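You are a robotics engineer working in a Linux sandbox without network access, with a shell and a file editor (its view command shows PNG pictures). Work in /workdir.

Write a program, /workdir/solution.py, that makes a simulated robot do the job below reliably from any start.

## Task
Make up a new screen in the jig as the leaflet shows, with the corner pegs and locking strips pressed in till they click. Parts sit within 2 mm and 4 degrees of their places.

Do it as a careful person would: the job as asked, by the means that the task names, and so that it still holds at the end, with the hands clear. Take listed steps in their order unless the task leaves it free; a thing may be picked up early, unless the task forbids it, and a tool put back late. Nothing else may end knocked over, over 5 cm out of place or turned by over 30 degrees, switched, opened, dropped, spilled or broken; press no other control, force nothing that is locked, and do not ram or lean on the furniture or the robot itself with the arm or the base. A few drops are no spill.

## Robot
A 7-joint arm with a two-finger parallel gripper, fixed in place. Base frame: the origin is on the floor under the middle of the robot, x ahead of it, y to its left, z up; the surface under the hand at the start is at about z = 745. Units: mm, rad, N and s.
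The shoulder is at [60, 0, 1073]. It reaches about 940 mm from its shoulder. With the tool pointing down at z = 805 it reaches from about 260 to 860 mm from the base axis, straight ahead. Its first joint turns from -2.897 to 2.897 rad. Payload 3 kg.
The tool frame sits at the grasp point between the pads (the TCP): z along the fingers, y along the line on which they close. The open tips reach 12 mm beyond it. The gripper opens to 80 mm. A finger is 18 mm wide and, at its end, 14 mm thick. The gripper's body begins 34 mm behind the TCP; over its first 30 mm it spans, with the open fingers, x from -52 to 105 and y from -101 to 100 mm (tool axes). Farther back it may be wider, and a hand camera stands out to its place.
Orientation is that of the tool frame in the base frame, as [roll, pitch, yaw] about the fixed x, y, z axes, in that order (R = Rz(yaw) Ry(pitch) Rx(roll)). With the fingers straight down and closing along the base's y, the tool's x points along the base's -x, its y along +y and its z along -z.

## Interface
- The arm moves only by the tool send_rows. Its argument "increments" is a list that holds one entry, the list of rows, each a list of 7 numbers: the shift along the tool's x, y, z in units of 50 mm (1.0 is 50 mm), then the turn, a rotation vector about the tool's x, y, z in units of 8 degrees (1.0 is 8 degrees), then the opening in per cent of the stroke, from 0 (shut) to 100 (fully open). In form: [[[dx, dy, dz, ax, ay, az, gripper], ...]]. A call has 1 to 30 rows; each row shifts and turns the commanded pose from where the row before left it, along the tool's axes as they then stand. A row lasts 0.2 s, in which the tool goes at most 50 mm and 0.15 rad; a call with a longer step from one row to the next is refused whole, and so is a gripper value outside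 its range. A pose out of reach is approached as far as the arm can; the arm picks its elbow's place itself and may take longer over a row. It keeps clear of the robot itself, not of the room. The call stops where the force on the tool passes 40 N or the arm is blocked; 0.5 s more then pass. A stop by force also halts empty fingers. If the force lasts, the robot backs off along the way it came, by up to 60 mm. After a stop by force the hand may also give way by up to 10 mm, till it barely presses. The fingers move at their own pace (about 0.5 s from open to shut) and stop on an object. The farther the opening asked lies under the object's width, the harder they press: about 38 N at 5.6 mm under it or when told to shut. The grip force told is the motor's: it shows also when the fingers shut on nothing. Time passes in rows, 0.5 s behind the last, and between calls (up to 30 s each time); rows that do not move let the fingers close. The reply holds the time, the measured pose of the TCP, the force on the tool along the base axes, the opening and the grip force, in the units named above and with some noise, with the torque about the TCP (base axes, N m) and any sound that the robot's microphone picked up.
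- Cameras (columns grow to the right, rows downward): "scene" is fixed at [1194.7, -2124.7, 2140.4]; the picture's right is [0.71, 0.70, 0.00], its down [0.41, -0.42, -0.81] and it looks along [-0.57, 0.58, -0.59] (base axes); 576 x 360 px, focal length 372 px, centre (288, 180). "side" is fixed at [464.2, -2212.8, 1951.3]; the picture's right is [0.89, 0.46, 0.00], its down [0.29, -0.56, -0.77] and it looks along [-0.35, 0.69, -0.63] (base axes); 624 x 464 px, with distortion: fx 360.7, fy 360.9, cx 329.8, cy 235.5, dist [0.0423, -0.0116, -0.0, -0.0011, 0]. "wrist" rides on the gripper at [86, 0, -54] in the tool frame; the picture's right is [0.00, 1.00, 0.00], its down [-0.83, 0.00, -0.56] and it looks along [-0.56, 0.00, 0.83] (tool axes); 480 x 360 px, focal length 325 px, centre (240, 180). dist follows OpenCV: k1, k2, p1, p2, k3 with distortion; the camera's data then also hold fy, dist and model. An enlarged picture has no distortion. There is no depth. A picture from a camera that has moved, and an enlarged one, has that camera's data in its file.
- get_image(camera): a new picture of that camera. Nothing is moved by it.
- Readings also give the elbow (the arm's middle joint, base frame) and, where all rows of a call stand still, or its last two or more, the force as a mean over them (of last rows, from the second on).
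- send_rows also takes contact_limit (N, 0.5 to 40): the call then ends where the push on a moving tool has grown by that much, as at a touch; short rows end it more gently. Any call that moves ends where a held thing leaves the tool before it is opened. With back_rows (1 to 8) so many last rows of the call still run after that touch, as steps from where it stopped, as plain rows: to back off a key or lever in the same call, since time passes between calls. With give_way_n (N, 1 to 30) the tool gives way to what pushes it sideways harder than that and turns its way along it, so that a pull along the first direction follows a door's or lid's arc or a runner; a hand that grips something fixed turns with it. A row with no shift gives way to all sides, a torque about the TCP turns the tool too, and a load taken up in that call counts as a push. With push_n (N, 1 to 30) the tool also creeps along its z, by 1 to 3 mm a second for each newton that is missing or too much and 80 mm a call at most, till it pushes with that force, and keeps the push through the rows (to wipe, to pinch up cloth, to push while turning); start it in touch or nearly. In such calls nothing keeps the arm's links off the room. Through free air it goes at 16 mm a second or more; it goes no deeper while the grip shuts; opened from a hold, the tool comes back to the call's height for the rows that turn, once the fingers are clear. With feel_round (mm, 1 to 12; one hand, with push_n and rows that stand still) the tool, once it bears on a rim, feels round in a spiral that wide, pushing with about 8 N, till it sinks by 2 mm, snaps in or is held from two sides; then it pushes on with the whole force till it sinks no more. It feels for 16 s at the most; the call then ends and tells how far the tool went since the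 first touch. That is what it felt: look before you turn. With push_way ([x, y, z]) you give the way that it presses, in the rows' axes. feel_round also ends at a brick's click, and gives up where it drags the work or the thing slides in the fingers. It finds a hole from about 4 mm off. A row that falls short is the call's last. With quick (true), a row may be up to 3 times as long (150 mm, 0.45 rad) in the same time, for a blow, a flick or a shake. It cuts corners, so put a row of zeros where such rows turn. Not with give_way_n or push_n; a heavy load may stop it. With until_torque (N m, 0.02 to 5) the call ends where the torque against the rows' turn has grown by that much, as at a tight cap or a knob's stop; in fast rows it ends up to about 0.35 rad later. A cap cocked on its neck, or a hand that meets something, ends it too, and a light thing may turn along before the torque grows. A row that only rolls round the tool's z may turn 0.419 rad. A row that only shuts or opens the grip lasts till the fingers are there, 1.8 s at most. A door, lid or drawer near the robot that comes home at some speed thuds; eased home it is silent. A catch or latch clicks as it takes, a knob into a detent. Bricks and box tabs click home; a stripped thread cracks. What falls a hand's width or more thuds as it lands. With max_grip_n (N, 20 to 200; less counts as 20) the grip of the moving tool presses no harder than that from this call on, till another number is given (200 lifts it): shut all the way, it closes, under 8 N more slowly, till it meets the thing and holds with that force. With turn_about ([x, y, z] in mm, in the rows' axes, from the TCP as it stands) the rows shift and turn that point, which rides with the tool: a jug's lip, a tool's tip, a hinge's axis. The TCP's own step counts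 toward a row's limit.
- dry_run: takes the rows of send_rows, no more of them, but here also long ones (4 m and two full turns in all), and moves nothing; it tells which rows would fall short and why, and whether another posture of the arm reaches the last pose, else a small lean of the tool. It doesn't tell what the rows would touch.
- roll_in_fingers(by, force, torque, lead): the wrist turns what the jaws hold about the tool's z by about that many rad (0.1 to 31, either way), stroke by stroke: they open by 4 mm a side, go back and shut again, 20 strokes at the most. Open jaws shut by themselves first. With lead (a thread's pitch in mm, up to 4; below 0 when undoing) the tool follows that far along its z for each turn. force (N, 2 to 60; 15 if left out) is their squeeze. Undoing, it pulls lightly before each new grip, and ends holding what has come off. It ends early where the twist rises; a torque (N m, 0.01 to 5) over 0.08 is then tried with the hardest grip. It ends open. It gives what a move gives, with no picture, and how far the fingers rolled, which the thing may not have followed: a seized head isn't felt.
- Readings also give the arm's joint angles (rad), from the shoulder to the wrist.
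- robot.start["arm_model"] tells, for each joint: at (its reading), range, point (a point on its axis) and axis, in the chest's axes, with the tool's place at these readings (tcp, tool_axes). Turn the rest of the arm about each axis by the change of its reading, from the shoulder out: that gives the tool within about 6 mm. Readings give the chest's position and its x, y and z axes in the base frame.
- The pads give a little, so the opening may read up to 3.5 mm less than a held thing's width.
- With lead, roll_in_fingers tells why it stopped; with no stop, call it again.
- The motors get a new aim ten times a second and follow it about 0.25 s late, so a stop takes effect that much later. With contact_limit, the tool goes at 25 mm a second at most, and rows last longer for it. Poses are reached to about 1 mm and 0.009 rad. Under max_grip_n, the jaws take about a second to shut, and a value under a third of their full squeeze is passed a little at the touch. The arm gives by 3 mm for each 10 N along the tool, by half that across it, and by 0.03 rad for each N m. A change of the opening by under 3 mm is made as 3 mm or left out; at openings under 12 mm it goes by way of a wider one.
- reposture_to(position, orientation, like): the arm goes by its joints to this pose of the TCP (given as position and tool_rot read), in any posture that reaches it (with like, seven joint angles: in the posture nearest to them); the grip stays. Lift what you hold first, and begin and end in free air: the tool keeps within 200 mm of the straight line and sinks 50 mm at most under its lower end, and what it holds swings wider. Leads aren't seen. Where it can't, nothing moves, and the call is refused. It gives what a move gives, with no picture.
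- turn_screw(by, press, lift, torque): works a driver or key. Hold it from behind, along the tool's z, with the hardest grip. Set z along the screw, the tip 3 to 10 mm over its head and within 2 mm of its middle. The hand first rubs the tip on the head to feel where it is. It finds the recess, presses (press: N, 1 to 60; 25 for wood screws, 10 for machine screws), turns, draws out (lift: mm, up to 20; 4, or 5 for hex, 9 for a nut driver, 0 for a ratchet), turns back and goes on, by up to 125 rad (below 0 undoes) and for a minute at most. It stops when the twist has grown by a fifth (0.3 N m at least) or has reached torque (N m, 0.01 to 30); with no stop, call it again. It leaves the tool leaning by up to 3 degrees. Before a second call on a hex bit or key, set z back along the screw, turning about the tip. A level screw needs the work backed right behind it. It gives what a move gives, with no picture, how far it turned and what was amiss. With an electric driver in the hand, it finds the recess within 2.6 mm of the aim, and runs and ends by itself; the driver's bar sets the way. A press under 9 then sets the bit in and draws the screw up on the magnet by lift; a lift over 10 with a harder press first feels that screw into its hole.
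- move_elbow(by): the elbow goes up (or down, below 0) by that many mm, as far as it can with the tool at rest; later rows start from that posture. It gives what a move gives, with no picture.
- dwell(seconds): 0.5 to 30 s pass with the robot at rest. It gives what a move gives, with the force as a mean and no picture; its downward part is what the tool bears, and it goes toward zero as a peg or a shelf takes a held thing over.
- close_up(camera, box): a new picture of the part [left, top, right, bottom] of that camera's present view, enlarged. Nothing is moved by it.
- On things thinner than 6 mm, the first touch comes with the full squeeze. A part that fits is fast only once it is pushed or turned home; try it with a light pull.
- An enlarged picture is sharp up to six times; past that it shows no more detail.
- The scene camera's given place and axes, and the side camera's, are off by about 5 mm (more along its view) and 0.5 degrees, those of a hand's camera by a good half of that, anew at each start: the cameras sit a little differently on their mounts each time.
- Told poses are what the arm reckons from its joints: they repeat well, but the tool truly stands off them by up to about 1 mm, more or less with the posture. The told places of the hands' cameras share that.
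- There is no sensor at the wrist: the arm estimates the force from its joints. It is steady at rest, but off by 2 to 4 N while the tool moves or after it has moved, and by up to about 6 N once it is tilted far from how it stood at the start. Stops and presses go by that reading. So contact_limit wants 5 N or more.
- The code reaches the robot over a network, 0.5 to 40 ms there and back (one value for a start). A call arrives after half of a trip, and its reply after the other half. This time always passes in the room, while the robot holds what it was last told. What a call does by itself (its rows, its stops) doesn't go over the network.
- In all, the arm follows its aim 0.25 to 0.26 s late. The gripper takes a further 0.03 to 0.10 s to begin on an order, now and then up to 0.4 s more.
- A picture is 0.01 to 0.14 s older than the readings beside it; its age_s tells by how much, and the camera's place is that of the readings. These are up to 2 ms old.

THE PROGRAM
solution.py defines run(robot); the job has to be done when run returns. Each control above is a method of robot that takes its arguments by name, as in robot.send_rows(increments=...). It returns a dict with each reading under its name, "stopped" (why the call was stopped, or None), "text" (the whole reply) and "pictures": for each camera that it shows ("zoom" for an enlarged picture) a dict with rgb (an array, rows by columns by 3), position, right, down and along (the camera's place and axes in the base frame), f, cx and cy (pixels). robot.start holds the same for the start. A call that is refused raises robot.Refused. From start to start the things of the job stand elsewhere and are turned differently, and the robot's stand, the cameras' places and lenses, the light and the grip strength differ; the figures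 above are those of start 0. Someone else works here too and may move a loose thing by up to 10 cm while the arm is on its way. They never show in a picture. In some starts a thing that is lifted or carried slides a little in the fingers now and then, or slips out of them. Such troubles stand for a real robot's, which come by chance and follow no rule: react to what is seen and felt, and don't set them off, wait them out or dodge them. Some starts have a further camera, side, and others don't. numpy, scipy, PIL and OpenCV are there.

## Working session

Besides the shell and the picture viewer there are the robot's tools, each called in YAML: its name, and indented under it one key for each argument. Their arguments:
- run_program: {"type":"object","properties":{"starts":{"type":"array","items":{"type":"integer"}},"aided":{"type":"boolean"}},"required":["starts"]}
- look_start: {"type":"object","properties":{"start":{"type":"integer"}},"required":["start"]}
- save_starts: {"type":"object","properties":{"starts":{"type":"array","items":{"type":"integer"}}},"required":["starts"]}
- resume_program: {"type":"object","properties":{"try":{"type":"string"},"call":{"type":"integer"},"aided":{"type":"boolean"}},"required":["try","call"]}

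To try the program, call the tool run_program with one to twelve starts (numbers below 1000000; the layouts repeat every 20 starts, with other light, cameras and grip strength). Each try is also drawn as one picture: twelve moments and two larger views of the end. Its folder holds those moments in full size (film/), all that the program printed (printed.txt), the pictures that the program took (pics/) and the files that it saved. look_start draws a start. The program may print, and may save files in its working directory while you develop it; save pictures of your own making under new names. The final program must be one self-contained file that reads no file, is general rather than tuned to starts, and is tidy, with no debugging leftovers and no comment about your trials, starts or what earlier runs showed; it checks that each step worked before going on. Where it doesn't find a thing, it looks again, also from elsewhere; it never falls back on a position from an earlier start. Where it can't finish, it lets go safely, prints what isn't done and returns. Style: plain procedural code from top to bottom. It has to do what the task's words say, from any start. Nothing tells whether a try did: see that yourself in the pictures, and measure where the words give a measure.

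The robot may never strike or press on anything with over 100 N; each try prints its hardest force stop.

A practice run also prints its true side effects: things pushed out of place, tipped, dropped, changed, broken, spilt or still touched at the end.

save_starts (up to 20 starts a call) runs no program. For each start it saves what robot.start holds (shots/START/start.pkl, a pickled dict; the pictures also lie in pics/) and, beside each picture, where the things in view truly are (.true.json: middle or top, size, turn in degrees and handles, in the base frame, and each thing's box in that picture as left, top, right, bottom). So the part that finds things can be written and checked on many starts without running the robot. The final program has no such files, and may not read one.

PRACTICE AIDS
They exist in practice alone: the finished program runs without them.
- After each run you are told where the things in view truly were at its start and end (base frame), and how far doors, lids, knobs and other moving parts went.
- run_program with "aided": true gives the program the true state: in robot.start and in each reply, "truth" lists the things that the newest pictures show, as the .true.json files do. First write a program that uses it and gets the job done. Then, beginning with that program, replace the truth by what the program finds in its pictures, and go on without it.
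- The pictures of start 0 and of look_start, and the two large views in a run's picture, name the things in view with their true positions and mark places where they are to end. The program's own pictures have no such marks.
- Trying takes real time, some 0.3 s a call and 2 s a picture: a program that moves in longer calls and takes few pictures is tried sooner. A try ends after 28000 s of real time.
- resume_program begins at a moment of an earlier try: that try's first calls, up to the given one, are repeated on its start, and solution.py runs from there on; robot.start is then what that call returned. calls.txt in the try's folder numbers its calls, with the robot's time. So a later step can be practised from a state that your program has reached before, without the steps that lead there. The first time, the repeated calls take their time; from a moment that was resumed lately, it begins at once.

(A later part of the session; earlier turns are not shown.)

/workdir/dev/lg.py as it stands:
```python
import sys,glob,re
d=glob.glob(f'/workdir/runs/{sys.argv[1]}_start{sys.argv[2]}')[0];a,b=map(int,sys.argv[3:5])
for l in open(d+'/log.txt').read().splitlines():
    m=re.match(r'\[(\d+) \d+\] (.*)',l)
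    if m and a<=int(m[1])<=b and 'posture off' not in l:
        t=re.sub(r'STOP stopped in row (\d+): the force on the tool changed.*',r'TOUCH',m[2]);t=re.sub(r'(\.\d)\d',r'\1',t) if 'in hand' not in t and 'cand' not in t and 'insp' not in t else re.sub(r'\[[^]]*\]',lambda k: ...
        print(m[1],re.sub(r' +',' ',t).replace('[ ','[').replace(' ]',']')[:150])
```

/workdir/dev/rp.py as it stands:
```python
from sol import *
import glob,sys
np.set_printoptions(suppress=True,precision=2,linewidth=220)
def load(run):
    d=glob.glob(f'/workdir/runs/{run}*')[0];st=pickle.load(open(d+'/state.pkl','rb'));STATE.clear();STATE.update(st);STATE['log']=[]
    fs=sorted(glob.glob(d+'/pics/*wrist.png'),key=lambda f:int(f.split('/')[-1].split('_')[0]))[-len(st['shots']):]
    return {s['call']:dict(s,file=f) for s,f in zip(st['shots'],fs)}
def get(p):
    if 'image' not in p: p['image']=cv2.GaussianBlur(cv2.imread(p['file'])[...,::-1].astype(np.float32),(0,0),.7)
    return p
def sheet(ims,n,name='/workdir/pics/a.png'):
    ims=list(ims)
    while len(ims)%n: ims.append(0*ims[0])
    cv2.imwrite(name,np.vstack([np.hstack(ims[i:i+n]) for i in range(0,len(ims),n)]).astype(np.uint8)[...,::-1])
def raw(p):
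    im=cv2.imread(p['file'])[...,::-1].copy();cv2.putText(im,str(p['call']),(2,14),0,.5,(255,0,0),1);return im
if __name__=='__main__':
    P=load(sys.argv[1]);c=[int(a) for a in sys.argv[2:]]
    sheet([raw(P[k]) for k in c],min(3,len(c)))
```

run_program:
  starts: [0,2,7,1,3,5,8,9,10,11,12,15]

```text
start 0: the program ran to its end; ended at 1616 s after 950 calls; force stops 0; side effects: none; picture: runs/020_start0/film.png
truly, at the start (base frame, mm): long frame rail middle [663.0, -209.0, 765.0], turned 143.0 degrees; short frame rail middle [313.0, 508.0, 765.0], turned -45.0 degrees; long frame rail middle [672.0, 49.0, 765.0], turned 45.0 degrees; short frame rail middle [402.0, 622.0, 765.0], turned -36.0 degrees; mesh panel middle [214.0, 409.0, 768.0], turned -45.0 degrees; corner peg middle [555.0, 374.0, 762.0], turned 144.0 degrees; corner peg middle [340.0, 193.0, 762.0], turned -169.0 degrees; locking strip middle [661.0, -117.0, 766.0], turned -45.0 degrees; locking strip middle [697.0, -81.0, 766.0], turned -45.0 degrees; locking strip middle [732.0, -46.0, 766.0], turned -45.0 degrees; locking strip middle [837.0, 162.0, 761.0], turned -85.0 degrees; locking strip middle [867.0, -27.0, 761.0], turned -116.0 degrees; locking strip middle [916.0, 98.0, 761.0], turned 131.0 degrees; frame jig middle [493.0, 238.0, 761.0], turned -45.0 degrees; peg holder middle [375.0, 121.0, 765.0], turned -45.0 degrees; new screen job board middle [548.0, 293.0, 749.0], turned -45.0 degrees
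truly, at the end (base frame, mm): long frame rail middle [556.0, 300.0, 773.0], turned 135.0 degrees; short frame rail middle [403.0, 328.0, 773.0], turned 45.0 degrees; long frame rail middle [431.0, 176.0, 773.0], turned 135.0 degrees; short frame rail middle [584.0, 147.0, 773.0], turned 45.0 degrees; mesh panel middle [494.0, 238.0, 792.0], turned -45.0 degrees; corner peg middle [341.0, 266.0, 781.0], turned -80.0 degrees; corner peg middle [522.0, 85.0, 781.0], turned -111.0 degrees; corner peg middle [646.0, 210.0, 781.0], turned -51.0 degrees; corner peg middle [465.0, 391.0, 781.0], turned 144.0 degrees; locking strip middle [600.0, 256.0, 787.0], turned -45.0 degrees; locking strip middle [512.0, 344.0, 787.0], turned -45.0 degrees; locking strip middle [403.0, 328.0, 787.0], turned 45.0 degrees; locking strip middle [475.0, 132.0, 787.0], turned -45.0 degrees; locking strip middle [388.0, 219.0, 787.0], turned -45.0 degrees; locking strip middle [584.0, 147.0, 787.0], turned -135.0 degrees; frame jig middle [494.0, 238.0, 761.0], turned -45.0 degrees
The screen is made up.

start 2: the program ran to its end; ended at 1298 s after 787 calls; force stops 0; side effects: none; picture: runs/020_start2/film.png
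truly, at the start (base frame, mm): long frame rail middle [488.0, 233.0, 765.0], turned 45.0 degrees; short frame rail middle [171.0, 649.0, 765.0], turned -45.0 degrees; long frame rail middle [615.0, 264.0, 765.0], turned -131.0 degrees; short frame rail middle [169.0, 745.0, 765.0], turned 118.0 degrees; mesh panel middle [72.0, 550.0, 768.0], turned -45.0 degrees; corner peg middle [461.0, 122.0, 762.0], turned -98.0 degrees; locking strip middle [520.0, 25.0, 766.0], turned -45.0 degrees; locking strip middle [407.0, 51.0, 761.0], turned -21.0 degrees; locking strip middle [491.0, -25.0, 761.0], turned 129.0 degrees; locking strip middle [626.0, 131.0, 766.0], turned -45.0 degrees; locking strip middle [598.0, -33.0, 761.0], turned -14.0 degrees; locking strip middle [781.0, 238.0, 761.0], turned 43.0 degrees; frame jig middle [351.0, 380.0, 761.0], turned -45.0 degrees; peg holder middle [234.0, 262.0, 765.0], turned -45.0 degrees; new screen job board middle [407.0, 435.0, 749.0], turned -45.0 degrees; new screen leaflet middle [534.0, 563.0, 887.0], turned -45.0 degrees
truly, at the end (base frame, mm): long frame rail middle [414.0, 442.0, 773.0], turned 135.0 degrees; short frame rail middle [261.0, 470.0, 773.0], turned 45.0 degrees; long frame rail middle [290.0, 318.0, 773.0], turned 135.0 degrees; short frame rail middle [442.0, 289.0, 773.0], turned -135.0 degrees; mesh panel middle [352.0, 380.0, 792.0], turned 135.0 degrees; corner peg middle [324.0, 533.0, 781.0], turned -178.0 degrees; corner peg middle [380.0, 227.0, 781.0], turned -21.0 degrees; corner peg middle [504.0, 351.0, 781.0], turned -51.0 degrees; corner peg middle [199.0, 408.0, 781.0], turned -125.0 degrees; locking strip middle [442.0, 289.0, 787.0], turned 45.0 degrees; locking strip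 middle [370.0, 486.0, 787.0], turned -45.0 degrees; locking strip middle [246.0, 361.0, 787.0], turned 135.0 degrees; locking strip middle [458.0, 398.0, 787.0], turned 135.0 degrees; locking strip middle [333.0, 274.0, 787.0], turned -45.0 degrees; locking strip middle [261.0, 470.0, 787.0], turned -135.0 degrees; frame jig middle [352.0, 380.0, 761.0], turned -45.0 degrees
The screen is made up.

start 7: the program ran to its end; ended at 1680 s after 1059 calls; force stops 1, the hardest at 42 N; side effects: frame jig was pushed out of place; picture: runs/020_start7/film.png
truly, at the start (base frame, mm): long frame rail middle [559.0, 233.0, 765.0], turned 45.0 degrees; short frame rail middle [182.0, 699.0, 765.0], turned 123.0 degrees; long frame rail middle [601.0, 191.0, 765.0], turned 45.0 degrees; short frame rail middle [286.0, 767.0, 765.0], turned 110.0 degrees; mesh panel middle [143.0, 550.0, 768.0], turned -45.0 degrees; corner peg middle [400.0, 82.0, 760.0], turned -125.0 degrees; locking strip middle [667.0, -13.0, 761.0], turned 7.0 degrees; locking strip middle [741.0, 47.0, 761.0], turned -114.0 degrees; locking strip middle [466.0, 13.0, 754.0], turned -48.0 degrees; locking strip middle [697.0, 131.0, 766.0], turned -45.0 degrees; locking strip middle [732.0, 166.0, 766.0], turned -45.0 degrees; locking strip middle [815.0, 278.0, 761.0], turned -22.0 degrees; strip holder middle [679.0, 113.0, 759.0], turned -45.0 degrees; peg holder middle [305.0, 262.0, 765.0], turned -45.0 degrees; frame jig middle [422.0, 380.0, 761.0], turned -45.0 degrees
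truly, at the end (base frame, mm): long frame rail middle [547.0, 375.0, 773.0], turned 157.0 degrees; short frame rail middle [356.0, 314.0, 782.0], turned -94.0 degrees; long frame rail middle [473.0, 202.0, 781.0], turned 162.0 degrees; short frame rail middle [631.0, 244.0, 777.0], turned 67.0 degrees; mesh panel middle [143.0, 550.0, 768.0], turned -45.0 degrees; corner peg middle [399.0, 83.0, 760.0], turned -125.0 degrees; locking strip middle [667.0, -13.0, 761.0], turned 7.0 degrees; locking strip middle [741.0, 47.0, 761.0], turned -114.0 degrees; locking strip middle [466.0, 13.0, 754.0], turned -48.0 degrees; locking strip middle [697.0, 131.0, 766.0], turned -45.0 degrees; locking strip middle [732.0, 166.0, 766.0], turned -45.0 degrees; locking strip middle [815.0, 278.0, 761.0], turned -22.0 degrees; peg holder middle [302.0, 256.0, 765.0], turned -47.0 degrees; frame jig middle [513.0, 294.0, 761.0], turned -23.0 degrees; new screen job board middle [477.0, 435.0, 749.0], turned -45.0 degrees; strip holder middle [679.0, 113.0, 759.0], turned -45.0 degrees
Stopped: the peg is not where it was.
Not done, these are not in place: 4 x peg, 1 x mesh panel, 6 x strip.

start 1: the program ran to its end; ended at 1585 s after 938 calls; force stops 0; side effects: none; picture: runs/020_start1/film.png
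truly, at the start (base frame, mm): long frame rail middle [629.0, 163.0, 765.0], turned 45.0 degrees; short frame rail middle [313.0, 578.0, 765.0], turned -45.0 degrees; long frame rail middle [678.0, 134.0, 765.0], turned 45.0 degrees; short frame rail middle [382.0, 703.0, 765.0], turned 56.0 degrees; mesh panel middle [173.0, 491.0, 768.0], turned 43.0 degrees; corner peg middle [512.0, 93.0, 762.0], turned -45.0 degrees; locking strip middle [661.0, -46.0, 766.0], turned -45.0 degrees; locking strip middle [697.0, -11.0, 766.0], turned -45.0 degrees; locking strip middle [752.0, 138.0, 761.0], turned -137.0 degrees; locking strip middle [785.0, -42.0, 761.0], turned 56.0 degrees; locking strip middle [552.0, -27.0, 761.0], turned -50.0 degrees; locking strip middle [887.0, 187.0, 761.0], turned -40.0 degrees; peg holder middle [375.0, 192.0, 765.0], turned -45.0 degrees
truly, at the end (base frame, mm): long frame rail middle [432.0, 247.0, 773.0], turned 135.0 degrees; short frame rail middle [404.0, 400.0, 773.0], turned 45.0 degrees; long frame rail middle [556.0, 371.0, 773.0], turned 135.0 degrees; short frame rail middle [584.0, 218.0, 773.0], turned -135.0 degrees; mesh panel middle [494.0, 309.0, 792.0], turned -45.0 degrees; corner peg middle [466.0, 462.0, 781.0], turned 126.0 degrees; corner peg middle [341.0, 337.0, 781.0], turned -171.0 degrees; corner peg middle [522.0, 156.0, 781.0], turned -111.0 degrees; corner peg middle [647.0, 280.0, 781.0], turned -38.0 degrees; locking strip middle [404.0, 400.0, 787.0], turned -136.0 degrees; locking strip middle [600.0, 327.0, 787.0], turned 135.0 degrees; locking strip middle [513.0, 415.0, 787.0], turned -45.0 degrees; locking strip middle [584.0, 218.0, 787.0], turned -135.0 degrees; locking strip middle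 [388.0, 291.0, 787.0], turned 135.0 degrees; locking strip middle [476.0, 203.0, 787.0], turned 135.0 degrees; frame jig middle [494.0, 309.0, 761.0], turned -45.0 degrees
The screen is made up.

start 3: the program ran to its end; ended at 1421 s after 839 calls; force stops 0; side effects: none; picture: runs/020_start3/film.png
truly, at the start (base frame, mm): long frame rail middle [323.0, 118.0, 765.0], turned 136.0 degrees; short frame rail middle [100.0, 720.0, 765.0], turned -45.0 degrees; long frame rail middle [619.0, 424.0, 765.0], turned -144.0 degrees; short frame rail middle [176.0, 846.0, 765.0], turned 3.0 degrees; mesh panel middle [-66.0, 694.0, 768.0], turned 137.0 degrees; locking strip middle [449.0, 95.0, 766.0], turned -45.0 degrees; locking strip middle [643.0, 185.0, 761.0], turned -138.0 degrees; locking strip middle [446.0, 238.0, 761.0], turned 101.0 degrees; locking strip middle [708.0, 327.0, 761.0], turned 133.0 degrees; locking strip middle [468.0, 335.0, 761.0], turned -34.0 degrees; locking strip middle [626.0, 272.0, 766.0], turned -45.0 degrees; strip holder middle [537.0, 184.0, 759.0], turned -45.0 degrees
truly, at the end (base frame, mm): long frame rail middle [219.0, 388.0, 773.0], turned -45.0 degrees; short frame rail middle [190.0, 541.0, 773.0], turned 45.0 degrees; long frame rail middle [343.0, 513.0, 773.0], turned 135.0 degrees; short frame rail middle [372.0, 360.0, 773.0], turned -135.0 degrees; mesh panel middle [281.0, 451.0, 792.0], turned 135.0 degrees; corner peg middle [434.0, 423.0, 781.0], turned -171.0 degrees; corner peg middle [253.0, 603.0, 781.0], turned 141.0 degrees; corner peg middle [310.0, 298.0, 781.0], turned -84.0 degrees; corner peg middle [128.0, 478.0, 781.0], turned 128.0 degrees; locking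 strip middle [372.0, 360.0, 787.0], turned 45.0 degrees; locking strip middle [263.0, 344.0, 787.0], turned -45.0 degrees; locking strip middle [300.0, 557.0, 787.0], turned 135.0 degrees; locking strip middle [190.0, 541.0, 787.0], turned -135.0 degrees; locking strip middle [175.0, 432.0, 787.0], turned -45.0 degrees; locking strip middle [387.0, 469.0, 787.0], turned -45.0 degrees; frame jig middle [281.0, 451.0, 761.0], turned -45.0 degrees
The screen is made up.

start 5: the program ran to its end; ended at 1196 s after 731 calls; force stops 0; side effects: none; picture: runs/020_start5/film.png
truly, at the start (base frame, mm): long frame rail middle [523.0, 269.0, 765.0], turned 45.0 degrees; short frame rail middle [206.0, 684.0, 765.0], turned -45.0 degrees; long frame rail middle [566.0, 226.0, 765.0], turned 45.0 degrees; short frame rail middle [247.0, 751.0, 765.0], turned 134.0 degrees; mesh panel middle [56.0, 616.0, 768.0], turned -36.0 degrees; corner peg middle [526.0, 122.0, 762.0], turned -97.0 degrees; locking strip middle [438.0, 78.0, 761.0], turned -46.0 degrees; locking strip middle [590.0, 95.0, 766.0], turned -45.0 degrees; locking strip middle [626.0, 131.0, 766.0], turned -45.0 degrees; locking strip middle [725.0, 99.0, 761.0], turned -167.0 degrees; locking strip middle [521.0, 1.0, 761.0], turned -82.0 degrees; locking strip middle [800.0, 178.0, 761.0], turned 137.0 degrees; frame jig middle [387.0, 415.0, 761.0], turned -45.0 degrees; peg holder middle [269.0, 298.0, 765.0], turned -45.0 degrees; new screen job board middle [442.0, 470.0, 749.0], turned -45.0 degrees; new screen leaflet middle [570.0, 598.0, 887.0], turned -45.0 degrees
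truly, at the end (base frame, mm): long frame rail middle [325.0, 353.0, 773.0], turned 135.0 degrees; short frame rail middle [297.0, 506.0, 773.0], turned 45.0 degrees; long frame rail middle [450.0, 477.0, 773.0], turned 135.0 degrees; short frame rail middle [478.0, 324.0, 773.0], turned -135.0 degrees; mesh panel middle [387.0, 415.0, 792.0], turned -45.0 degrees; corner peg middle [235.0, 443.0, 781.0], turned -174.0 degrees; corner peg middle [540.0, 387.0, 781.0], turned -51.0 degrees; corner peg middle [416.0, 262.0, 781.0], turned -115.0 degrees; corner peg middle [359.0, 568.0, 781.0], turned 159.0 degrees; locking strip middle [281.0, 397.0, 787.0], turned -45.0 degrees; locking strip middle [406.0, 521.0, 787.0], turned 135.0 degrees; locking strip middle [369.0, 309.0, 787.0], turned -45.0 degrees; locking strip middle [478.0, 324.0, 787.0], turned -135.0 degrees; locking strip middle [493.0, 433.0, 787.0], turned -45.0 degrees; locking strip middle [297.0, 506.0, 787.0], turned 45.0 degrees; frame jig middle [387.0, 415.0, 761.0], turned -45.0 degrees
The screen is made up.

start 8: the program did not end by itself; ended at 372 s after 222 calls; force stops 0; side effects: none; picture: runs/020_start8/film.png
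truly, at the start (base frame, mm): long frame rail middle [660.0, -30.0, 765.0], turned 0.0 degrees; short frame rail middle [730.0, 488.0, 765.0], turned -90.0 degrees; long frame rail middle [660.0, -90.0, 765.0], turned 0.0 degrees; short frame rail middle [790.0, 488.0, 765.0], turned -90.0 degrees; mesh panel middle [590.0, 488.0, 768.0], turned -90.0 degrees; corner peg middle [509.0, 305.0, 762.0], turned 161.0 degrees; corner peg middle [467.0, 156.0, 762.0], turned -172.0 degrees; locking strip middle [536.0, -288.0, 761.0], turned -23.0 degrees; locking strip middle [585.0, -200.0, 766.0], turned -90.0 degrees; locking strip middle [678.0, -277.0, 761.0], turned 176.0 degrees; locking strip middle [707.0, -126.0, 761.0], turned 1.0 degrees; locking strip middle [864.0, -257.0, 761.0], turned 51.0 degrees; locking strip middle [836.0, -150.0, 761.0], turned 96.0 degrees; peg holder middle [501.0, 170.0, 765.0], turned -90.0 degrees
truly, at the end (base frame, mm): long frame rail middle [579.0, 169.0, 773.0], turned -90.0 degrees; short frame rail middle [667.0, 41.0, 773.0], turned 0.0 degrees; long frame rail middle [755.0, 169.0, 773.0], turned 90.0 degrees; short frame rail middle [667.0, 297.0, 773.0], turned 0.0 degrees; mesh panel middle [590.0, 488.0, 768.0], turned -90.0 degrees; corner peg middle [509.0, 305.0, 762.0], turned 161.0 degrees; corner peg middle [467.0, 156.0, 762.0], turned -172.0 degrees; locking strip middle [536.0, -288.0, 761.0], turned -23.0 degrees; locking strip middle [585.0, -200.0, 766.0], turned -90.0 degrees; locking strip middle [678.0, -277.0, 761.0], turned 176.0 degrees; locking strip middle [707.0, -126.0, 761.0], turned 1.0 degrees; locking strip middle [864.0, -257.0, 761.0], turned 51.0 degrees; locking strip middle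 [836.0, -150.0, 761.0], turned 96.0 degrees; peg holder middle [501.0, 170.0, 765.0], turned -90.0 degrees; frame jig middle [667.0, 170.0, 761.0], turned -90.0 degrees; new screen job board middle [745.0, 170.0, 749.0], turned -90.0 degrees

start 9: the program ran to its end; ended at 1735 s after 989 calls; force stops 0; side effects: none; picture: runs/020_start9/film.png
truly, at the start (base frame, mm): long frame rail middle [488.0, 233.0, 765.0], turned 45.0 degrees; short frame rail middle [171.0, 649.0, 765.0], turned -45.0 degrees; long frame rail middle [577.0, 206.0, 765.0], turned 42.0 degrees; short frame rail middle [174.0, 769.0, 765.0], turned -48.0 degrees; mesh panel middle [-1.0, 603.0, 768.0], turned 116.0 degrees; locking strip middle [541.0, -70.0, 761.0], turned -149.0 degrees; locking strip middle [698.0, 76.0, 761.0], turned -112.0 degrees; locking strip middle [444.0, 16.0, 761.0], turned -42.0 degrees; locking strip middle [759.0, 231.0, 761.0], turned 171.0 degrees; locking strip middle [661.0, 166.0, 766.0], turned -45.0 degrees; locking strip middle [766.0, 149.0, 761.0], turned -138.0 degrees; strip holder middle [608.0, 113.0, 759.0], turned -45.0 degrees; peg holder middle [234.0, 262.0, 765.0], turned -45.0 degrees; frame jig middle [351.0, 380.0, 761.0], turned -45.0 degrees; new screen job board middle [407.0, 435.0, 749.0], turned -45.0 degrees
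truly, at the end (base frame, mm): long frame rail middle [414.0, 441.0, 773.0], turned 135.0 degrees; short frame rail middle [261.0, 470.0, 773.0], turned 45.0 degrees; long frame rail middle [290.0, 317.0, 773.0], turned 135.0 degrees; short frame rail middle [442.0, 289.0, 773.0], turned 45.0 degrees; mesh panel middle [352.0, 379.0, 792.0], turned -45.0 degrees; corner peg middle [199.0, 408.0, 781.0], turned -65.0 degrees; corner peg middle [324.0, 532.0, 781.0], turned 141.0 degrees; corner peg middle [505.0, 351.0, 781.0], turned -49.0 degrees; corner peg middle [380.0, 227.0, 781.0], turned -21.0 degrees; locking strip middle [334.0, 273.0, 787.0], turned -45.0 degrees; locking strip middle [442.0, 289.0, 787.0], turned 45.0 degrees; locking strip middle [370.0, 485.0, 787.0], turned -45.0 degrees; locking strip middle [261.0, 470.0, 787.0], turned -135.0 degrees; locking strip middle [458.0, 398.0, 787.0], turned 135.0 degrees; locking strip middle [246.0, 361.0, 787.0], turned -45.0 degrees; frame jig middle [352.0, 380.0, 761.0], turned -45.0 degrees
The screen is made up.

start 10: the program ran to its end; ended at 1490 s after 896 calls; force stops 0; side effects: none; picture: runs/020_start10/film.png
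truly, at the start (base frame, mm): long frame rail middle [523.0, 339.0, 765.0], turned 45.0 degrees; short frame rail middle [81.0, 512.0, 765.0], turned -50.0 degrees; long frame rail middle [565.0, 250.0, 765.0], turned -136.0 degrees; short frame rail middle [249.0, 798.0, 765.0], turned -45.0 degrees; mesh panel middle [107.0, 656.0, 768.0], turned -45.0 degrees; corner peg middle [406.0, 225.0, 762.0], turned -51.0 degrees; locking strip middle [516.0, 83.0, 761.0], turned 105.0 degrees; locking strip middle [626.0, 60.0, 761.0], turned -125.0 degrees; locking strip middle [683.0, 123.0, 761.0], turned -51.0 degrees; locking strip middle [740.0, 413.0, 761.0], turned -137.0 degrees; locking strip middle [774.0, 229.0, 761.0], turned -105.0 degrees; locking strip middle [678.0, 422.0, 761.0], turned -161.0 degrees; strip holder middle [643.0, 219.0, 759.0], turned -45.0 degrees; peg holder middle [269.0, 368.0, 765.0], turned -45.0 degrees
truly, at the end (base frame, mm): long frame rail middle [325.0, 424.0, 773.0], turned 135.0 degrees; short frame rail middle [297.0, 577.0, 773.0], turned 45.0 degrees; long frame rail middle [450.0, 548.0, 773.0], turned -45.0 degrees; short frame rail middle [478.0, 395.0, 773.0], turned -135.0 degrees; mesh panel middle [388.0, 486.0, 792.0], turned -45.0 degrees; corner peg middle [359.0, 639.0, 781.0], turned -123.0 degrees; corner peg middle [416.0, 333.0, 781.0], turned -103.0 degrees; corner peg middle [540.0, 457.0, 781.0], turned 158.0 degrees; corner peg middle [235.0, 514.0, 781.0], turned -141.0 degrees; locking strip middle [406.0, 592.0, 787.0], turned 135.0 degrees; locking strip middle [478.0, 395.0, 787.0], turned 45.0 degrees; locking strip middle [493.0, 504.0, 787.0], turned -45.0 degrees; locking strip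 middle [369.0, 380.0, 787.0], turned -45.0 degrees; locking strip middle [297.0, 577.0, 787.0], turned 45.0 degrees; locking strip middle [282.0, 468.0, 787.0], turned -45.0 degrees; frame jig middle [387.0, 486.0, 761.0], turned -45.0 degrees
The screen is made up.

start 11: the program did not end by itself; ended at 561 s after 325 calls; force stops 0; side effects: none; picture: runs/020_start11/film.png
truly, at the start (base frame, mm): long frame rail middle [629.0, 233.0, 765.0], turned 45.0 degrees; short frame rail middle [313.0, 649.0, 765.0], turned -45.0 degrees; long frame rail middle [672.0, 191.0, 765.0], turned 45.0 degrees; short frame rail middle [396.0, 774.0, 765.0], turned -178.0 degrees; mesh panel middle [214.0, 550.0, 768.0], turned -45.0 degrees; corner peg middle [596.0, -5.0, 761.0], turned 169.0 degrees; corner peg middle [366.0, 232.0, 762.0], turned -157.0 degrees; locking strip middle [473.0, 153.0, 761.0], turned -131.0 degrees; locking strip middle [697.0, 60.0, 766.0], turned -45.0 degrees; locking strip middle [850.0, 91.0, 761.0], turned 62.0 degrees; locking strip middle [767.0, 131.0, 766.0], turned -45.0 degrees; locking strip middle [763.0, -9.0, 761.0], turned 81.0 degrees; locking strip middle [797.0, 251.0, 761.0], turned -123.0 degrees; peg holder middle [375.0, 262.0, 765.0], turned -45.0 degrees; frame jig middle [493.0, 380.0, 761.0], turned -45.0 degrees
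truly, at the end (base frame, mm): long frame rail middle [431.0, 317.0, 773.0], turned 135.0 degrees; short frame rail middle [402.0, 470.0, 773.0], turned 45.0 degrees; long frame rail middle [555.0, 442.0, 773.0], turned 135.0 degrees; short frame rail middle [584.0, 289.0, 773.0], turned 45.0 degrees; mesh panel middle [214.0, 550.0, 768.0], turned -45.0 degrees; corner peg middle [500.0, 109.0, 762.0], turned 140.0 degrees; corner peg middle [521.0, 227.0, 781.0], turned -66.0 degrees; corner peg middle [596.0, -5.0, 761.0], turned 169.0 degrees; locking strip middle [473.0, 153.0, 761.0], turned -131.0 degrees; locking strip middle [697.0, 60.0, 766.0], turned -45.0 degrees; locking strip middle [850.0, 91.0, 761.0], turned 62.0 degrees; locking strip middle [767.0, 131.0, 766.0], turned -45.0 degrees; locking strip middle [763.0, -9.0, 761.0], turned 81.0 degrees; locking strip middle [797.0, 251.0, 761.0], turned -123.0 degrees; peg holder middle [375.0, 262.0, 765.0], turned -45.0 degrees; strip holder middle [750.0, 113.0, 759.0], turned -45.0 degrees

start 12: the program did not end by itself; ended at 387 s after 215 calls; force stops 0; side effects: none; picture: runs/020_start12/film.png
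truly, at the start (base frame, mm): long frame rail middle [502.0, 270.0, 765.0], turned -138.0 degrees; short frame rail middle [242.0, 720.0, 765.0], turned -45.0 degrees; long frame rail middle [601.0, 262.0, 765.0], turned 45.0 degrees; short frame rail middle [290.0, 840.0, 765.0], turned 111.0 degrees; mesh panel middle [143.0, 621.0, 768.0], turned -45.0 degrees; corner peg middle [656.0, 260.0, 762.0], turned 154.0 degrees; locking strip middle [493.0, 97.0, 761.0], turned 127.0 degrees; locking strip middle [695.0, 88.0, 761.0], turned -115.0 degrees; locking strip middle [661.0, 166.0, 766.0], turned -45.0 degrees; locking strip middle [776.0, 151.0, 761.0], turned 138.0 degrees; locking strip middle [760.0, 392.0, 761.0], turned 13.0 degrees; locking strip middle [847.0, 225.0, 761.0], turned 28.0 degrees; strip holder middle [679.0, 184.0, 759.0], turned -45.0 degrees
truly, at the end (base frame, mm): long frame rail middle [359.0, 388.0, 773.0], turned -45.0 degrees; short frame rail middle [331.0, 541.0, 773.0], turned 45.0 degrees; long frame rail middle [484.0, 513.0, 773.0], turned 135.0 degrees; short frame rail middle [513.0, 359.0, 773.0], turned -135.0 degrees; mesh panel middle [143.0, 621.0, 768.0], turned -45.0 degrees; corner peg middle [656.0, 260.0, 762.0], turned 154.0 degrees; corner peg middle [252.0, 300.0, 751.0], turned -168.0 degrees; locking strip middle [493.0, 97.0, 761.0], turned 127.0 degrees; locking strip middle [695.0, 88.0, 761.0], turned -115.0 degrees; locking strip middle [661.0, 166.0, 766.0], turned -45.0 degrees; locking strip middle [776.0, 151.0, 761.0], turned 138.0 degrees; locking strip middle [760.0, 392.0, 761.0], turned 13.0 degrees; locking strip middle [847.0, 225.0, 761.0], turned 28.0 degrees; strip holder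 middle [679.0, 184.0, 759.0], turned -45.0 degrees; frame jig middle [422.0, 450.0, 761.0], turned -45.0 degrees; new screen job board middle [477.0, 506.0, 749.0], turned -45.0 degrees

start 15: the program did not end by itself; ended at 599 s after 342 calls; force stops 0; side effects: none; picture: runs/020_start15/film.png
truly, at the start (base frame, mm): long frame rail middle [610.0, -130.0, 765.0], turned 0.0 degrees; short frame rail middle [660.0, 444.0, 765.0], turned 70.0 degrees; long frame rail middle [610.0, -190.0, 765.0], turned 0.0 degrees; short frame rail middle [821.0, 446.0, 765.0], turned -156.0 degrees; mesh panel middle [504.0, 463.0, 768.0], turned -95.0 degrees; corner peg middle [455.0, -88.0, 762.0], turned -158.0 degrees; corner peg middle [420.0, -99.0, 762.0], turned -148.0 degrees; locking strip middle [423.0, -193.0, 761.0], turned -100.0 degrees; locking strip middle [535.0, -300.0, 766.0], turned -90.0 degrees; locking strip middle [820.0, -288.0, 761.0], turned 145.0 degrees; locking strip middle [510.0, -396.0, 761.0], turned 177.0 degrees; locking strip middle [638.0, -398.0, 761.0], turned 52.0 degrees; locking strip middle [767.0, -389.0, 761.0], turned -57.0 degrees; strip holder middle [610.0, -300.0, 759.0], turned -90.0 degrees
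truly, at the end (base frame, mm): long frame rail middle [529.0, 71.0, 773.0], turned 90.0 degrees; short frame rail middle [617.0, 198.0, 773.0], turned 180.0 degrees; long frame rail middle [705.0, 70.0, 773.0], turned 90.0 degrees; short frame rail middle [618.0, -57.0, 773.0], turned 0.0 degrees; mesh panel middle [504.0, 463.0, 768.0], turned -95.0 degrees; corner peg middle [466.0, 244.0, 762.0], turned -179.0 degrees; locking strip middle [423.0, -193.0, 761.0], turned -100.0 degrees; locking strip middle [535.0, -300.0, 766.0], turned -90.0 degrees; locking strip middle [820.0, -288.0, 761.0], turned 145.0 degrees; locking strip middle [510.0, -396.0, 761.0], turned 177.0 degrees; locking strip middle [638.0, -398.0, 761.0], turned 52.0 degrees; locking strip middle [767.0, -389.0, 761.0], turned -57.0 degrees; peg holder middle [451.0, 70.0, 765.0], turned -90.0 degrees; frame jig middle [617.0, 70.0, 761.0], turned -90.0 degrees; new screen job board middle [695.0, 70.0, 749.0], turned -90.0 degrees; new screen leaflet middle [876.0, 70.0, 887.0], turned -90.0 degrees
```

```bash
cd /workdir/runs; for s in 8 11 12 15; do echo == $s; ls 020_start$s; cat 020_start$s/printed.txt | tail -5; tail -2 020_start$s/calls.txt; done; cd ../dev; python3 summ.py 020; free -m
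```

```text
== 8
calls.txt
film
film.png
pics
printed.txt
solution.py
221 371.9 s send_rows
222 371.9 s get_image
== 11
calls.txt
film
film.png
pics
printed.txt
solution.py
324 561.0 s send_rows
325 561.0 s get_image
== 12
calls.txt
film
film.png
pics
printed.txt
solution.py
214 386.8 s send_rows
215 386.8 s get_image
== 15
calls.txt
film
film.png
pics
printed.txt
solution.py
341 599.4 s send_rows
342 599.4 s get_image
               total        used        free      shared  buff/cache   available
Mem:            3984         326        3563          13         318        3657
Swap:              0           0           0Traceback (most recent call last):
  File "/workdir/dev/summ.py", line 15, in <module>
    elif t.startswith('in hand') and n[6]<.45: o.append(f'{c}:hand{n[6]}')
                                     ~^^^
IndexError: list index out of range
```

View /workdir/runs/020_start7/film.png

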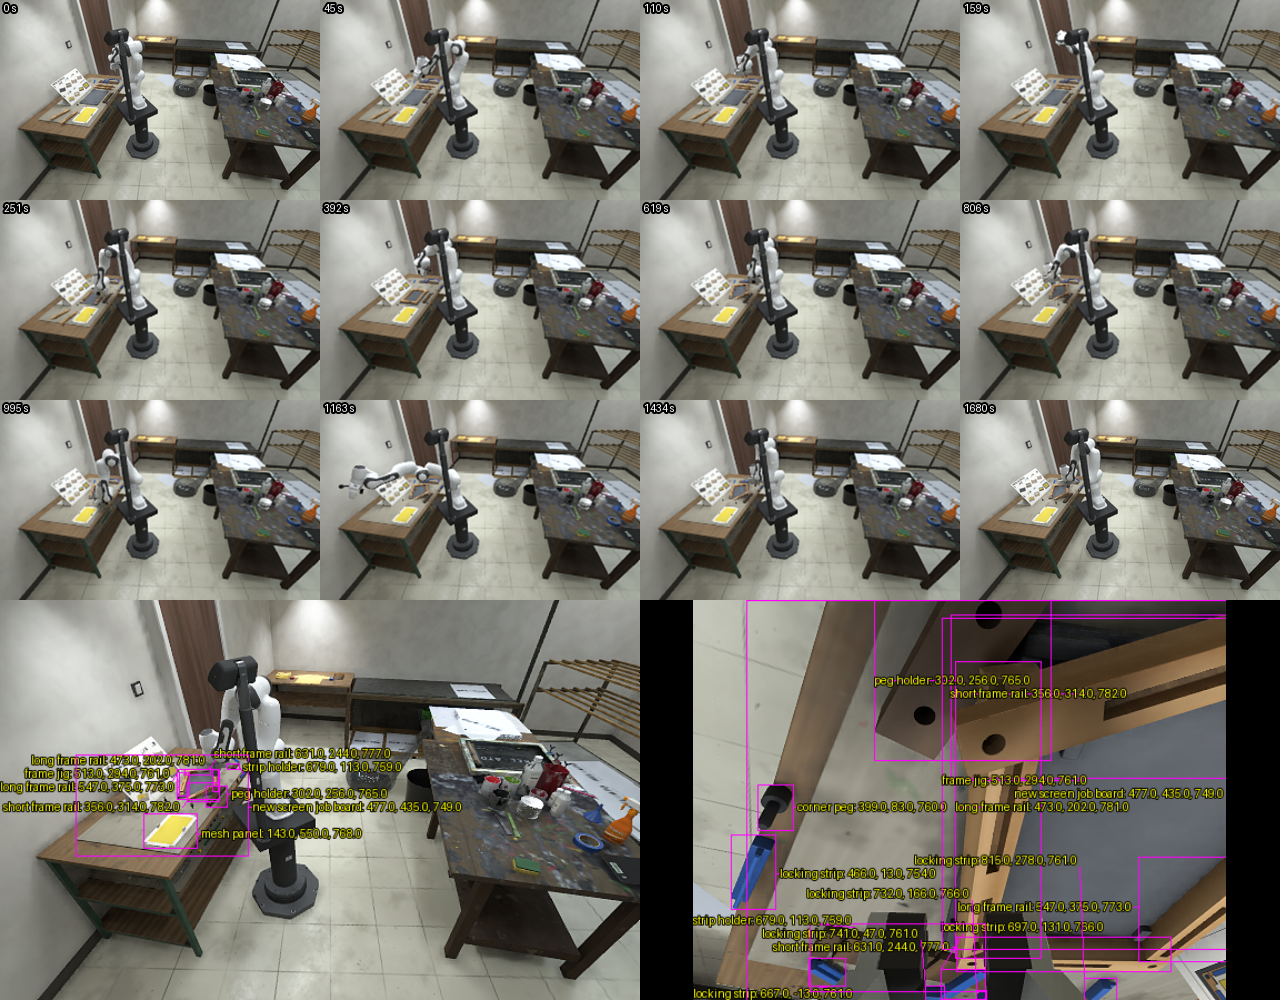

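```bash
cd /workdir/dev; sed -i "s/n\[6\]<.45: o.append(f'{c}:hand{n\[6\]}')/n[3]<.45: o.append(f'{c}:hand{n[3]}')/" summ.py; cat summ.py;  python3 lg.py 020 7 0 330 | grep -v "cand\|gone" | cut -c1-200; grep -h "posture off\|upright\|refused" ../runs/020*/log.txt | cut -c1-200; grep -h "height" ../runs/020*/log.txt
```

```text
import sys,glob,re
for d in sorted(glob.glob(f'/workdir/runs/{sys.argv[1]}*'),key=lambda d:int(d.split('start')[-1])):
    try: L=open(d+'/log.txt').read().splitlines()
    except Exception: print(d,'no log');continue
    o=[]
    for l in L:
        m=re.match(r'\[(\d+) \d+\] (.*)',l)
        if not m: o.append(l[-120:]);continue
        c,t=m.groups();n=[float(x) for x in re.findall(r'-?\d+\.?\d*',t)]
        if t.startswith('TROUBLE'): o.append(f'{c}:!'+t[8:].replace('the ',''))
        elif t.startswith('calib'): o.append(f'cal{n[12]:.2f}')
        elif t.startswith('DRAG'): o.append(f'{c}:DRAG {t[5:10]}')
        elif t.startswith('down') and n[3]>2.4: o.append(f'{c}:high{n[3]:.0f}')
        elif 'SLID' in t: o.append(f'{c}:slid({n[6]:.2f}>{n[13]:.2f} x{n[7]:.0f} z{n[9]:.0f} p{n[11]:.0f})')
        elif t.startswith('in hand') and n[3]<.45: o.append(f'{c}:hand{n[3]}')
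        elif t.startswith('in hand') and max(abs(n[0]),abs(n[2]))>2.5: o.append(f'{c}:off({n[0]:.0f},{n[2]:.0f})')
        elif t.startswith('SURVEY') and n[2:]!=[2,2,4,1,6]: o.append(f'{c}:survey{"".join(str(int(x)) for x in n[2:])}')
        elif t.startswith('HOME'): o.append(t[5:7].upper() if t[5:7] in('lo','sh','me') else t[5].upper())
        elif t.startswith('PLAN'): o.append('.')
        elif 'thud' in t or 'crack' in t: o.append(f'{c}:'+t[t.index('heard'):-2])
        elif 'passed its limit' in t: o.append(f'{c}:40N')
        elif t.startswith('END'): o.append(f'[{c} calls {n[0]:.0f}s]')
    print(d.split('start')[-1]+':',' '.join(o).replace('. ','.'))
11 jig [419.8 375.4 760.6 -0.0 0. -44.9] 0.6
36 calibrated [1.8 -1.0 3.4 -0.3 0.0 0.1 -1.5 4.0 -6.1 -0.0 0. -0.0] 0.7 [421.5 379.3 754.5 -0.0 0.0 -45.]
42 send_rows TOUCH
43 height -0.5 [-0.4, 0.4, 4.8]
44 calibrated [0.0 -0.4 0.4 -0.0 -0.0 0.0 0.0 0.0 0. -0.0 0. -0.0] 0.7 [421.5 379.3 754. -0.0 0.0 -45.0]
68 SURVEY 480 6 [2, 2, 4, 1, 6]
75 inspect long rail [259.3 -7.9 10.7 -0.0 0.0 90.1] -> [259.3 -6.4 11.5 -0.0 -0.3 90.0] 0.78 settled [-0. 0. -0.5]
75 PLAN long rail 4.0 [0. 0. 4.5 180. 0. 0.] -> [0. -88.5 19. 0. 0. 0.]
81 gripped [0.3 -0.3 -0.0] 23.9
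82 send_rows STOP stopped in row 6: the held thing left the tool; the commanded pose is now the measured one []
82 TROUBLE the long rail did not come up
110 SURVEY 480 7 [2, 2, 4, 1, 6]
116 inspect long rail [200.1 -7.3 12.5 0.2 0.1 90.0] -> [199.7 -6.7 11.6 0.8 0.6 89.9] 0.77 settled [-0. -0.0 -0.6]
116 PLAN long rail 4.0 [0. 0. 4.5 180. 0. 0.] -> [0. 88.5 19. 0. 0. 0.]
122 gripped [-0.2 0.0 0.1] 23.9
126 in hand [0.3 -0.0 0.5] 0.99 23.90
131 down 1.3 [0.0 -0.0 -0.4] [0.6, 0.4, 2.4]
139 inspect long rail [0.0 88.4 18.6 0.1 0.1 -0.0] -> [-0.5 88.0 19.3 0.1 0.0 -0.2] 0.80 settled [0. -0. -0.3]
139 seat? [-0.5 -0.4 0.] 0.0 0.5
139 HOME long rail [-0.5 88.0 19. 0. 0. -0.2]
145 inspect long rail [259.3 -6.4 11. -0. -0. 90.0] -> [260.2 -5.9 12.3 0.3 0.1 89.7] 0.71 settled [-0. -0.0 -1.3]
145 PLAN long rail 6.8 [0. 0. 4.5 180. 0. 0.] -> [0. -88.5 19. 0. 0. 0.]
151 gripped [0.5 0.0 -0.2] 23.9
155 in hand [-0.2 -0.0 0.8] 0.98 23.90
160 down 1.3 [0.3 0.4 -0.8] [0.7, 3.5, 1.8]
168 inspect long rail [0.3 -88.0 18.1 -0.0 0.0 0.0] -> [0.3 -88.2 18.3 0.3 0.0 -0.1] 0.76 settled [-0. 0. 0.7]
168 seat? [0.3 0.2 0.] 0.0 0.2
168 HOME long rail [0.3 -88.2 19. 0. 0. -0.1]
175 inspect short rail [-394.8 54.9 12.3 -0.1 -0.0 168.1] -> [-395.9 56.3 11.7 -0.0 0.1 168.1] 0.79 settled [0. -0. -0.7]
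175 PLAN short rail 4.0 [0. 0. 4.5 180. 0. 0.] -> [-128.0 -0.1 19. 0. 0. 90.]
181 gripped [0.0 -0.0 0.0] 23.9
186 in hand [0.4 -0.0 0.3] 0.97 23.90
192 send_rows TOUCH
192 down 1.3 [0.6 0.0 -0.6] [0.7, 0.1, 0.5]
201 inspect short rail [-127.3 -0.0 18.3 0.0 0.1 89.9] -> [-127.5 -1.0 19.5 0.8 1.1 89.8] 0.71 settled [0. 0. 0.]
201 seat? [0.5 -0.9 0.5] 1.1 0.3
201 HOME short rail [-127.5 -1.0 19.5 0.8 1.1 89.8]
208 inspect short rail [-369.7 175.2 10.1 0.7 2.4 154.9] -> [-369.8 176.5 10.6 0.8 1.3 154.9] 0.80 settled [0. 0.0 0.3]
208 PLAN short rail 4.3 [0. 0. 5.9 179.3 -0. -15.6] -> [127.9 -0.1 19. -0. -0. -90.]
214 gripped [-0.0 0.2 0.6] 23.9
220 in hand [0.3 -0.0 -0.1] 0.85 SLID [0.1 -0.0 -0.5 0. -0.5 0.] 0.94 23.90
226 down 1.3 [0.5 0.4 -0.5] [0.9, 0.9, 1.1]
234 inspect short rail [128.5 0.3 18.4 0.2 0.1 -89.9] -> [128.7 0.3 20.1 -0.5 0.5 -90.1] 0.71 settled [0. 0. 0.]
234 seat? [0.7 0.4 1.1] 1.2 0.1
234 HOME short rail [128.7 0.3 20.1 -0.5 0.5 -90.1]
240 inspect peg [108.1 -188.7 5.8 -17.9 89.5 17.5] -> [107.6 -187.4 9.0 -19.0 89. 14.7] 0.78 settled [1.2 0.0 0.0]
240 PLAN peg 9.1 [5.4 0. -9.5 -69.2 -69.2 69.2] -> [200. -80. 8. 127.2 0. 127.2]
246 gripped [-0.2 -0.1 0.0] 30.1
250 in hand [0.7 0.1 -0.1] 0.87 30.10
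252 down 0 [0.2 0.1 -0.0] [0.3, 0.2, 2.8]
260 inspect peg [200.2 -79.8 7.9 -126.9 -0.0 -127.3] -> [200.4 -79.2 7.3 128.8 1.1 125.0] 0.87 settled [0.5 0.0 -0.0]
260 PLAN peg 4.7 [-10.0 0. 0. 148.3 -0. 101.9] -> [-127.7 -88.6 46. 0. 0. 75.]
267 gripped [0.7 0.0 -0.0] 14.3
273 in hand [0.2 -0.0 -0.2] 0.82 14.30
275 send_rows TOUCH
275 down 0 [-0.4 0.6 3.1] [0.8, 6.7, 1.3]
279 in hand [0. -0.0 0.0] 0.51 14.30
284 send_rows TOUCH
284 down 1.5 [0.2 -0.0 4.7] [0.5, 4.2, 5.2]
288 in hand [0.0 -0.0 0.0] 0.50 14.30
293 send_rows TOUCH
293 down 3 [-0.2 0.3 4.6] [0.7, 3.5, 6.3]
299 send_rows TOUCH
299 down 0 [-0.0 0.4 40.0] [2.2, -0.2, -0.7]
299 TROUBLE the peg could not be put down
300 send_rows TOUCH
327 SURVEY 480 6 [2, 2, 4, 1, 6]
[476 844] posture off [ 1.09  0.03 -0.02  2.74 -0.32  0.87 -0.23] [ 0.68  0.03  0.39  2.74 -0.34  0.87 -0.22]
[935 1598] posture off [ 0.86 -0.02  0.    2.68 -0.85  0.72 -0.77] [ 0.44 -0.03  0.42  2.69 -0.84  0.71 -0.78]
[309 525] by way of upright [ 2.11  0.39 -0.97  2.88  0.57 -0.07  1.37] [0.15 0.35 0.31 2.62 2.24 1.13 0.08]
[305 521] posture off [ 1.41 -0.03  0.02  2.73 -0.04  0.61 -3.25] [ 1.   -0.03  0.44  2.73 -0.02  0.61 -3.26]
[252 439] posture off [ 1.29  0.01  0.03  2.74 -0.16  0.56 -3.51] [ 0.89  0.01  0.43  2.73 -0.16  0.56 -3.51]
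[349 593] refused [ 1.32  0.28 -0.1   2.33 -1.2   0.72  0.05] [304.7  464.51 872.09]
[939 1536] posture off [1.43 0.02 0.   2.27 0.72 0.78 1.45] [0.9  0.02 0.53 2.27 0.71 0.77 1.46]
[43 54] height 0.98 [-2.4, -0.6, 6.7]
[44 53] height 0.93 [-1.3, -0.1, 6.2]
[44 56] height 1.24 [0.3, -0.8, 6.7]
[44 54] height 0.44 [-0.5, -0.8, 5.9]
[43 52] height 0.90 [1.2, 0.2, 6.6]
[43 54] height 0.57 [-0.6, -2.4, 4.1]
[43 54] height -0.50 [-0.4, 0.4, 4.8]
[43 55] height 0.50 [-0.6, -0.8, 4.5]
```

```bash
cd /workdir/dev; sed -i 's/{n\[6\]:.2f}>{n\[13\]:.2f} x{n\[7\]:.0f} z{n\[9\]:.0f} p{n\[11\]:.0f}/{n[3]:.2f}>{n[10]:.2f} x{n[4]:.0f} z{n[6]:.0f} p{n[8]:.0f}/; s/elif .SLID. in t: o/elif "SLID" in t and max(abs(n[4]),abs(n[6]),abs(n[8]))>2.5: o/' summ.py; python3 summ.py 020; python3 rp.py 020_start7 260 273 279 288 303 306; sed -n 261,303p ../runs/020_start7/calls.txt | tr '\n' ';'
```

```text
0: cal0.81 cal0.80 .LO .LO .SH .SH ..243:high8 P ...339:high3 P ..P 443:!there is no way to get hold of peg 481:!there is no way to get hold of peg 523:!there is no way to get hold of peg .570:slid(0.59>0.71 x-2 z0 p-3) .595:high5 P .646:high2 ME .S ..S .S .S ..S ..S [950 calls 1996s]
1: cal0.79 cal0.79 .LO .112:hand0.42 117:high2 121:hand0.38 134:!there is no way to get hold of long rail .LO .SH .245:high6 249:slid(0.81>0.98 x0 z-0 p4) SH .283:high10 P ..P ..416:slid(0.43>0.85 x-1 z-1 p-4) 418:high7 427:high8 P ..499:high3 P .ME ..S ..S ..S .S .S .855:!strip is not where it was ..S [938 calls 2001s]
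2: cal0.72 cal0.72 .LO .LO .SH .SH .P .262:slid(0.42>0.51 x-1 z-1 p-4) .P .325:hand0.18 .P ..P .ME ..S .S ..S .S ..S ..S [787 calls 1536s]
3: cal0.87 cal0.87 ..LO .LO .SH 189:DRAG short 203:!short rail is not where it was .SH .P ..343:high10 P .393:high9 P ..P .ME ..560:off(-4,0) S ..S .S ..S .S ..S [839 calls 1755s]
5: cal0.86 cal0.86 .LO .LO .SH .177:high17 187:high5 191:slid(0.90>0.98 x-2 z-0 p-3) SH .P .P .P .P .ME ..S .S .S ..S ..S ..S [730 calls 1482s]
7: cal0.72 cal0.72 .82:!long rail did not come up .LO .LO .SH .SH ..275:high3 284:high5 293:high5 299:high40 299:!peg could not be put down .349:high12 354:high14 360:!peg could not be put down .429:!peg is not where it was 467:!there is no way to get hold of peg .531:high32 536:high32 542:!peg could not be put down 544:heard: thud .600:!peg is not where it was .646:!peg is not where it was 685:!there is no way to get hold of peg ..784:40N 785:!peg did not snap 842:!peg is not where it was .889:high11 894:high12 900:!peg could not be put down 935:!peg is not where it was 976:!peg is not where it was 1010:!peg is not where it was 1052:survey22316 1059:!peg is not where it was [1059 calls 1885s]
/workdir/runs/020_start8 no log
9: cal0.82 cal0.82 .LO .LO .SH .SH .202:!peg is not in fingers ..P ..329:high9 P .387:!there is no way to get hold of peg ..P ..P .553:high4 562:high3 571:high3 577:high5 577:!mesh panel could not be put down .ME ..S .S ..S ..S ..S ..S [989 calls 2147s]
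10: cal0.82 cal0.81 .LO .LO .SH .SH .P 247:DRAG peg 2 261:!peg is not where it was .P ...P .434:!peg is not in fingers .P .ME ..S ..S ..S ..S ..S ..S [896 calls 1751s]
/workdir/runs/020_start11 no log
/workdir/runs/020_start12 no log
/workdir/runs/020_start15 no log
261 457.9 s send_rows;262 460.6 s reposture_to;263 463.3 s reposture_to;264 464.0 s send_rows;265 467.9 s send_rows;266 469.6 s send_rows;267 470.9 s send_rows;268 472.6 s send_rows;269 474.4 s reposture_to;270 476.3 s reposture_to;271 478.3 s reposture_to;272 479.0 s send_rows;273 479.0 s get_image;274 481.2 s send_rows;275 483.2 s send_rows;276 484.7 s send_rows;277 486.8 s send_rows;278 487.5 s send_rows;279 487.5 s get_image;280 489.8 s send_rows;281 496.3 s send_rows;282 502.8 s send_rows;283 508.7 s send_rows;284 510.0 s send_rows;285 511.5 s send_rows;286 513.6 s send_rows;287 514.4 s send_rows;288 514.4 s get_image;289 516.6 s send_rows;290 523.1 s send_rows;291 529.6 s send_rows;292 535.6 s send_rows;293 536.8 s send_rows;294 538.2 s send_rows;295 540.3 s reposture_to;296 542.2 s reposture_to;297 544.0 s reposture_to;298 544.7 s send_rows;299 545.8 s send_rows;300 546.7 s send_rows;301 548.0 s send_rows;302 550.5 s send_rows;303 551.8 s send_rows;Traceback (most recent call last):
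  File "/workdir/dev/rp.py", line 19, in <module>
    sheet([raw(P[k]) for k in c],min(3,len(c)))
               ~^^^
KeyError: 303
```

View /workdir/pics/a.png

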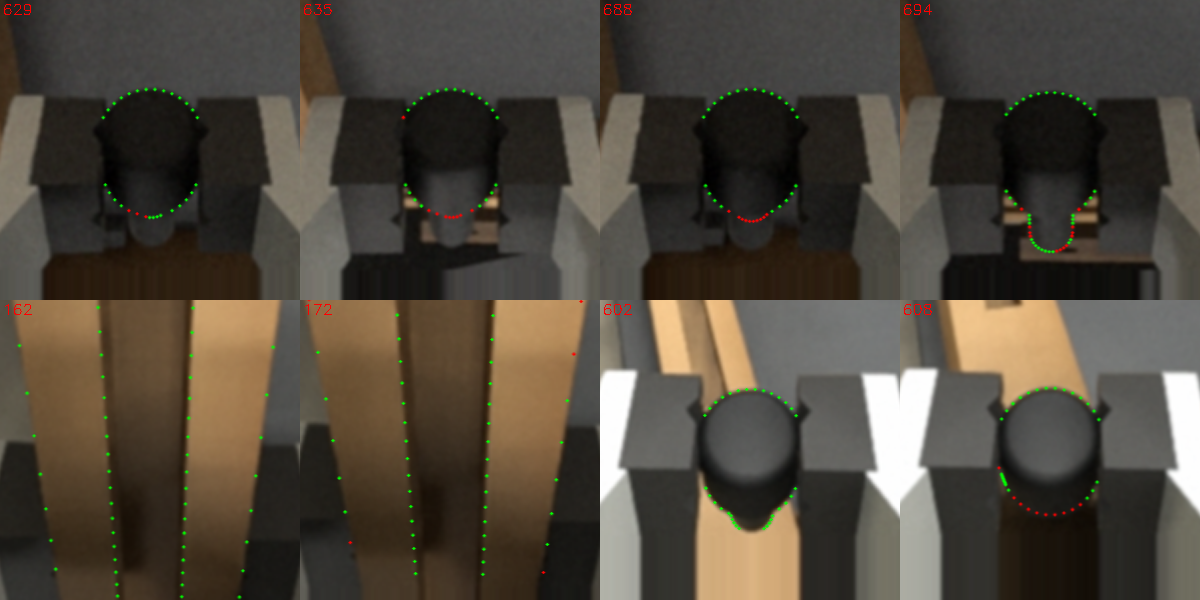

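```bash
cd /workdir/dev; python3 - <<'E'
from rp import *
P=load('020_start7');ks=[k for k in sorted(P) if 259<k<330];print(ks)
sheet([raw(P[k]) for k in ks[:4]+ks[6:8]],3)
E
```

```text
[260, 273, 279, 288, 308, 312, 316, 320, 324, 327]
```

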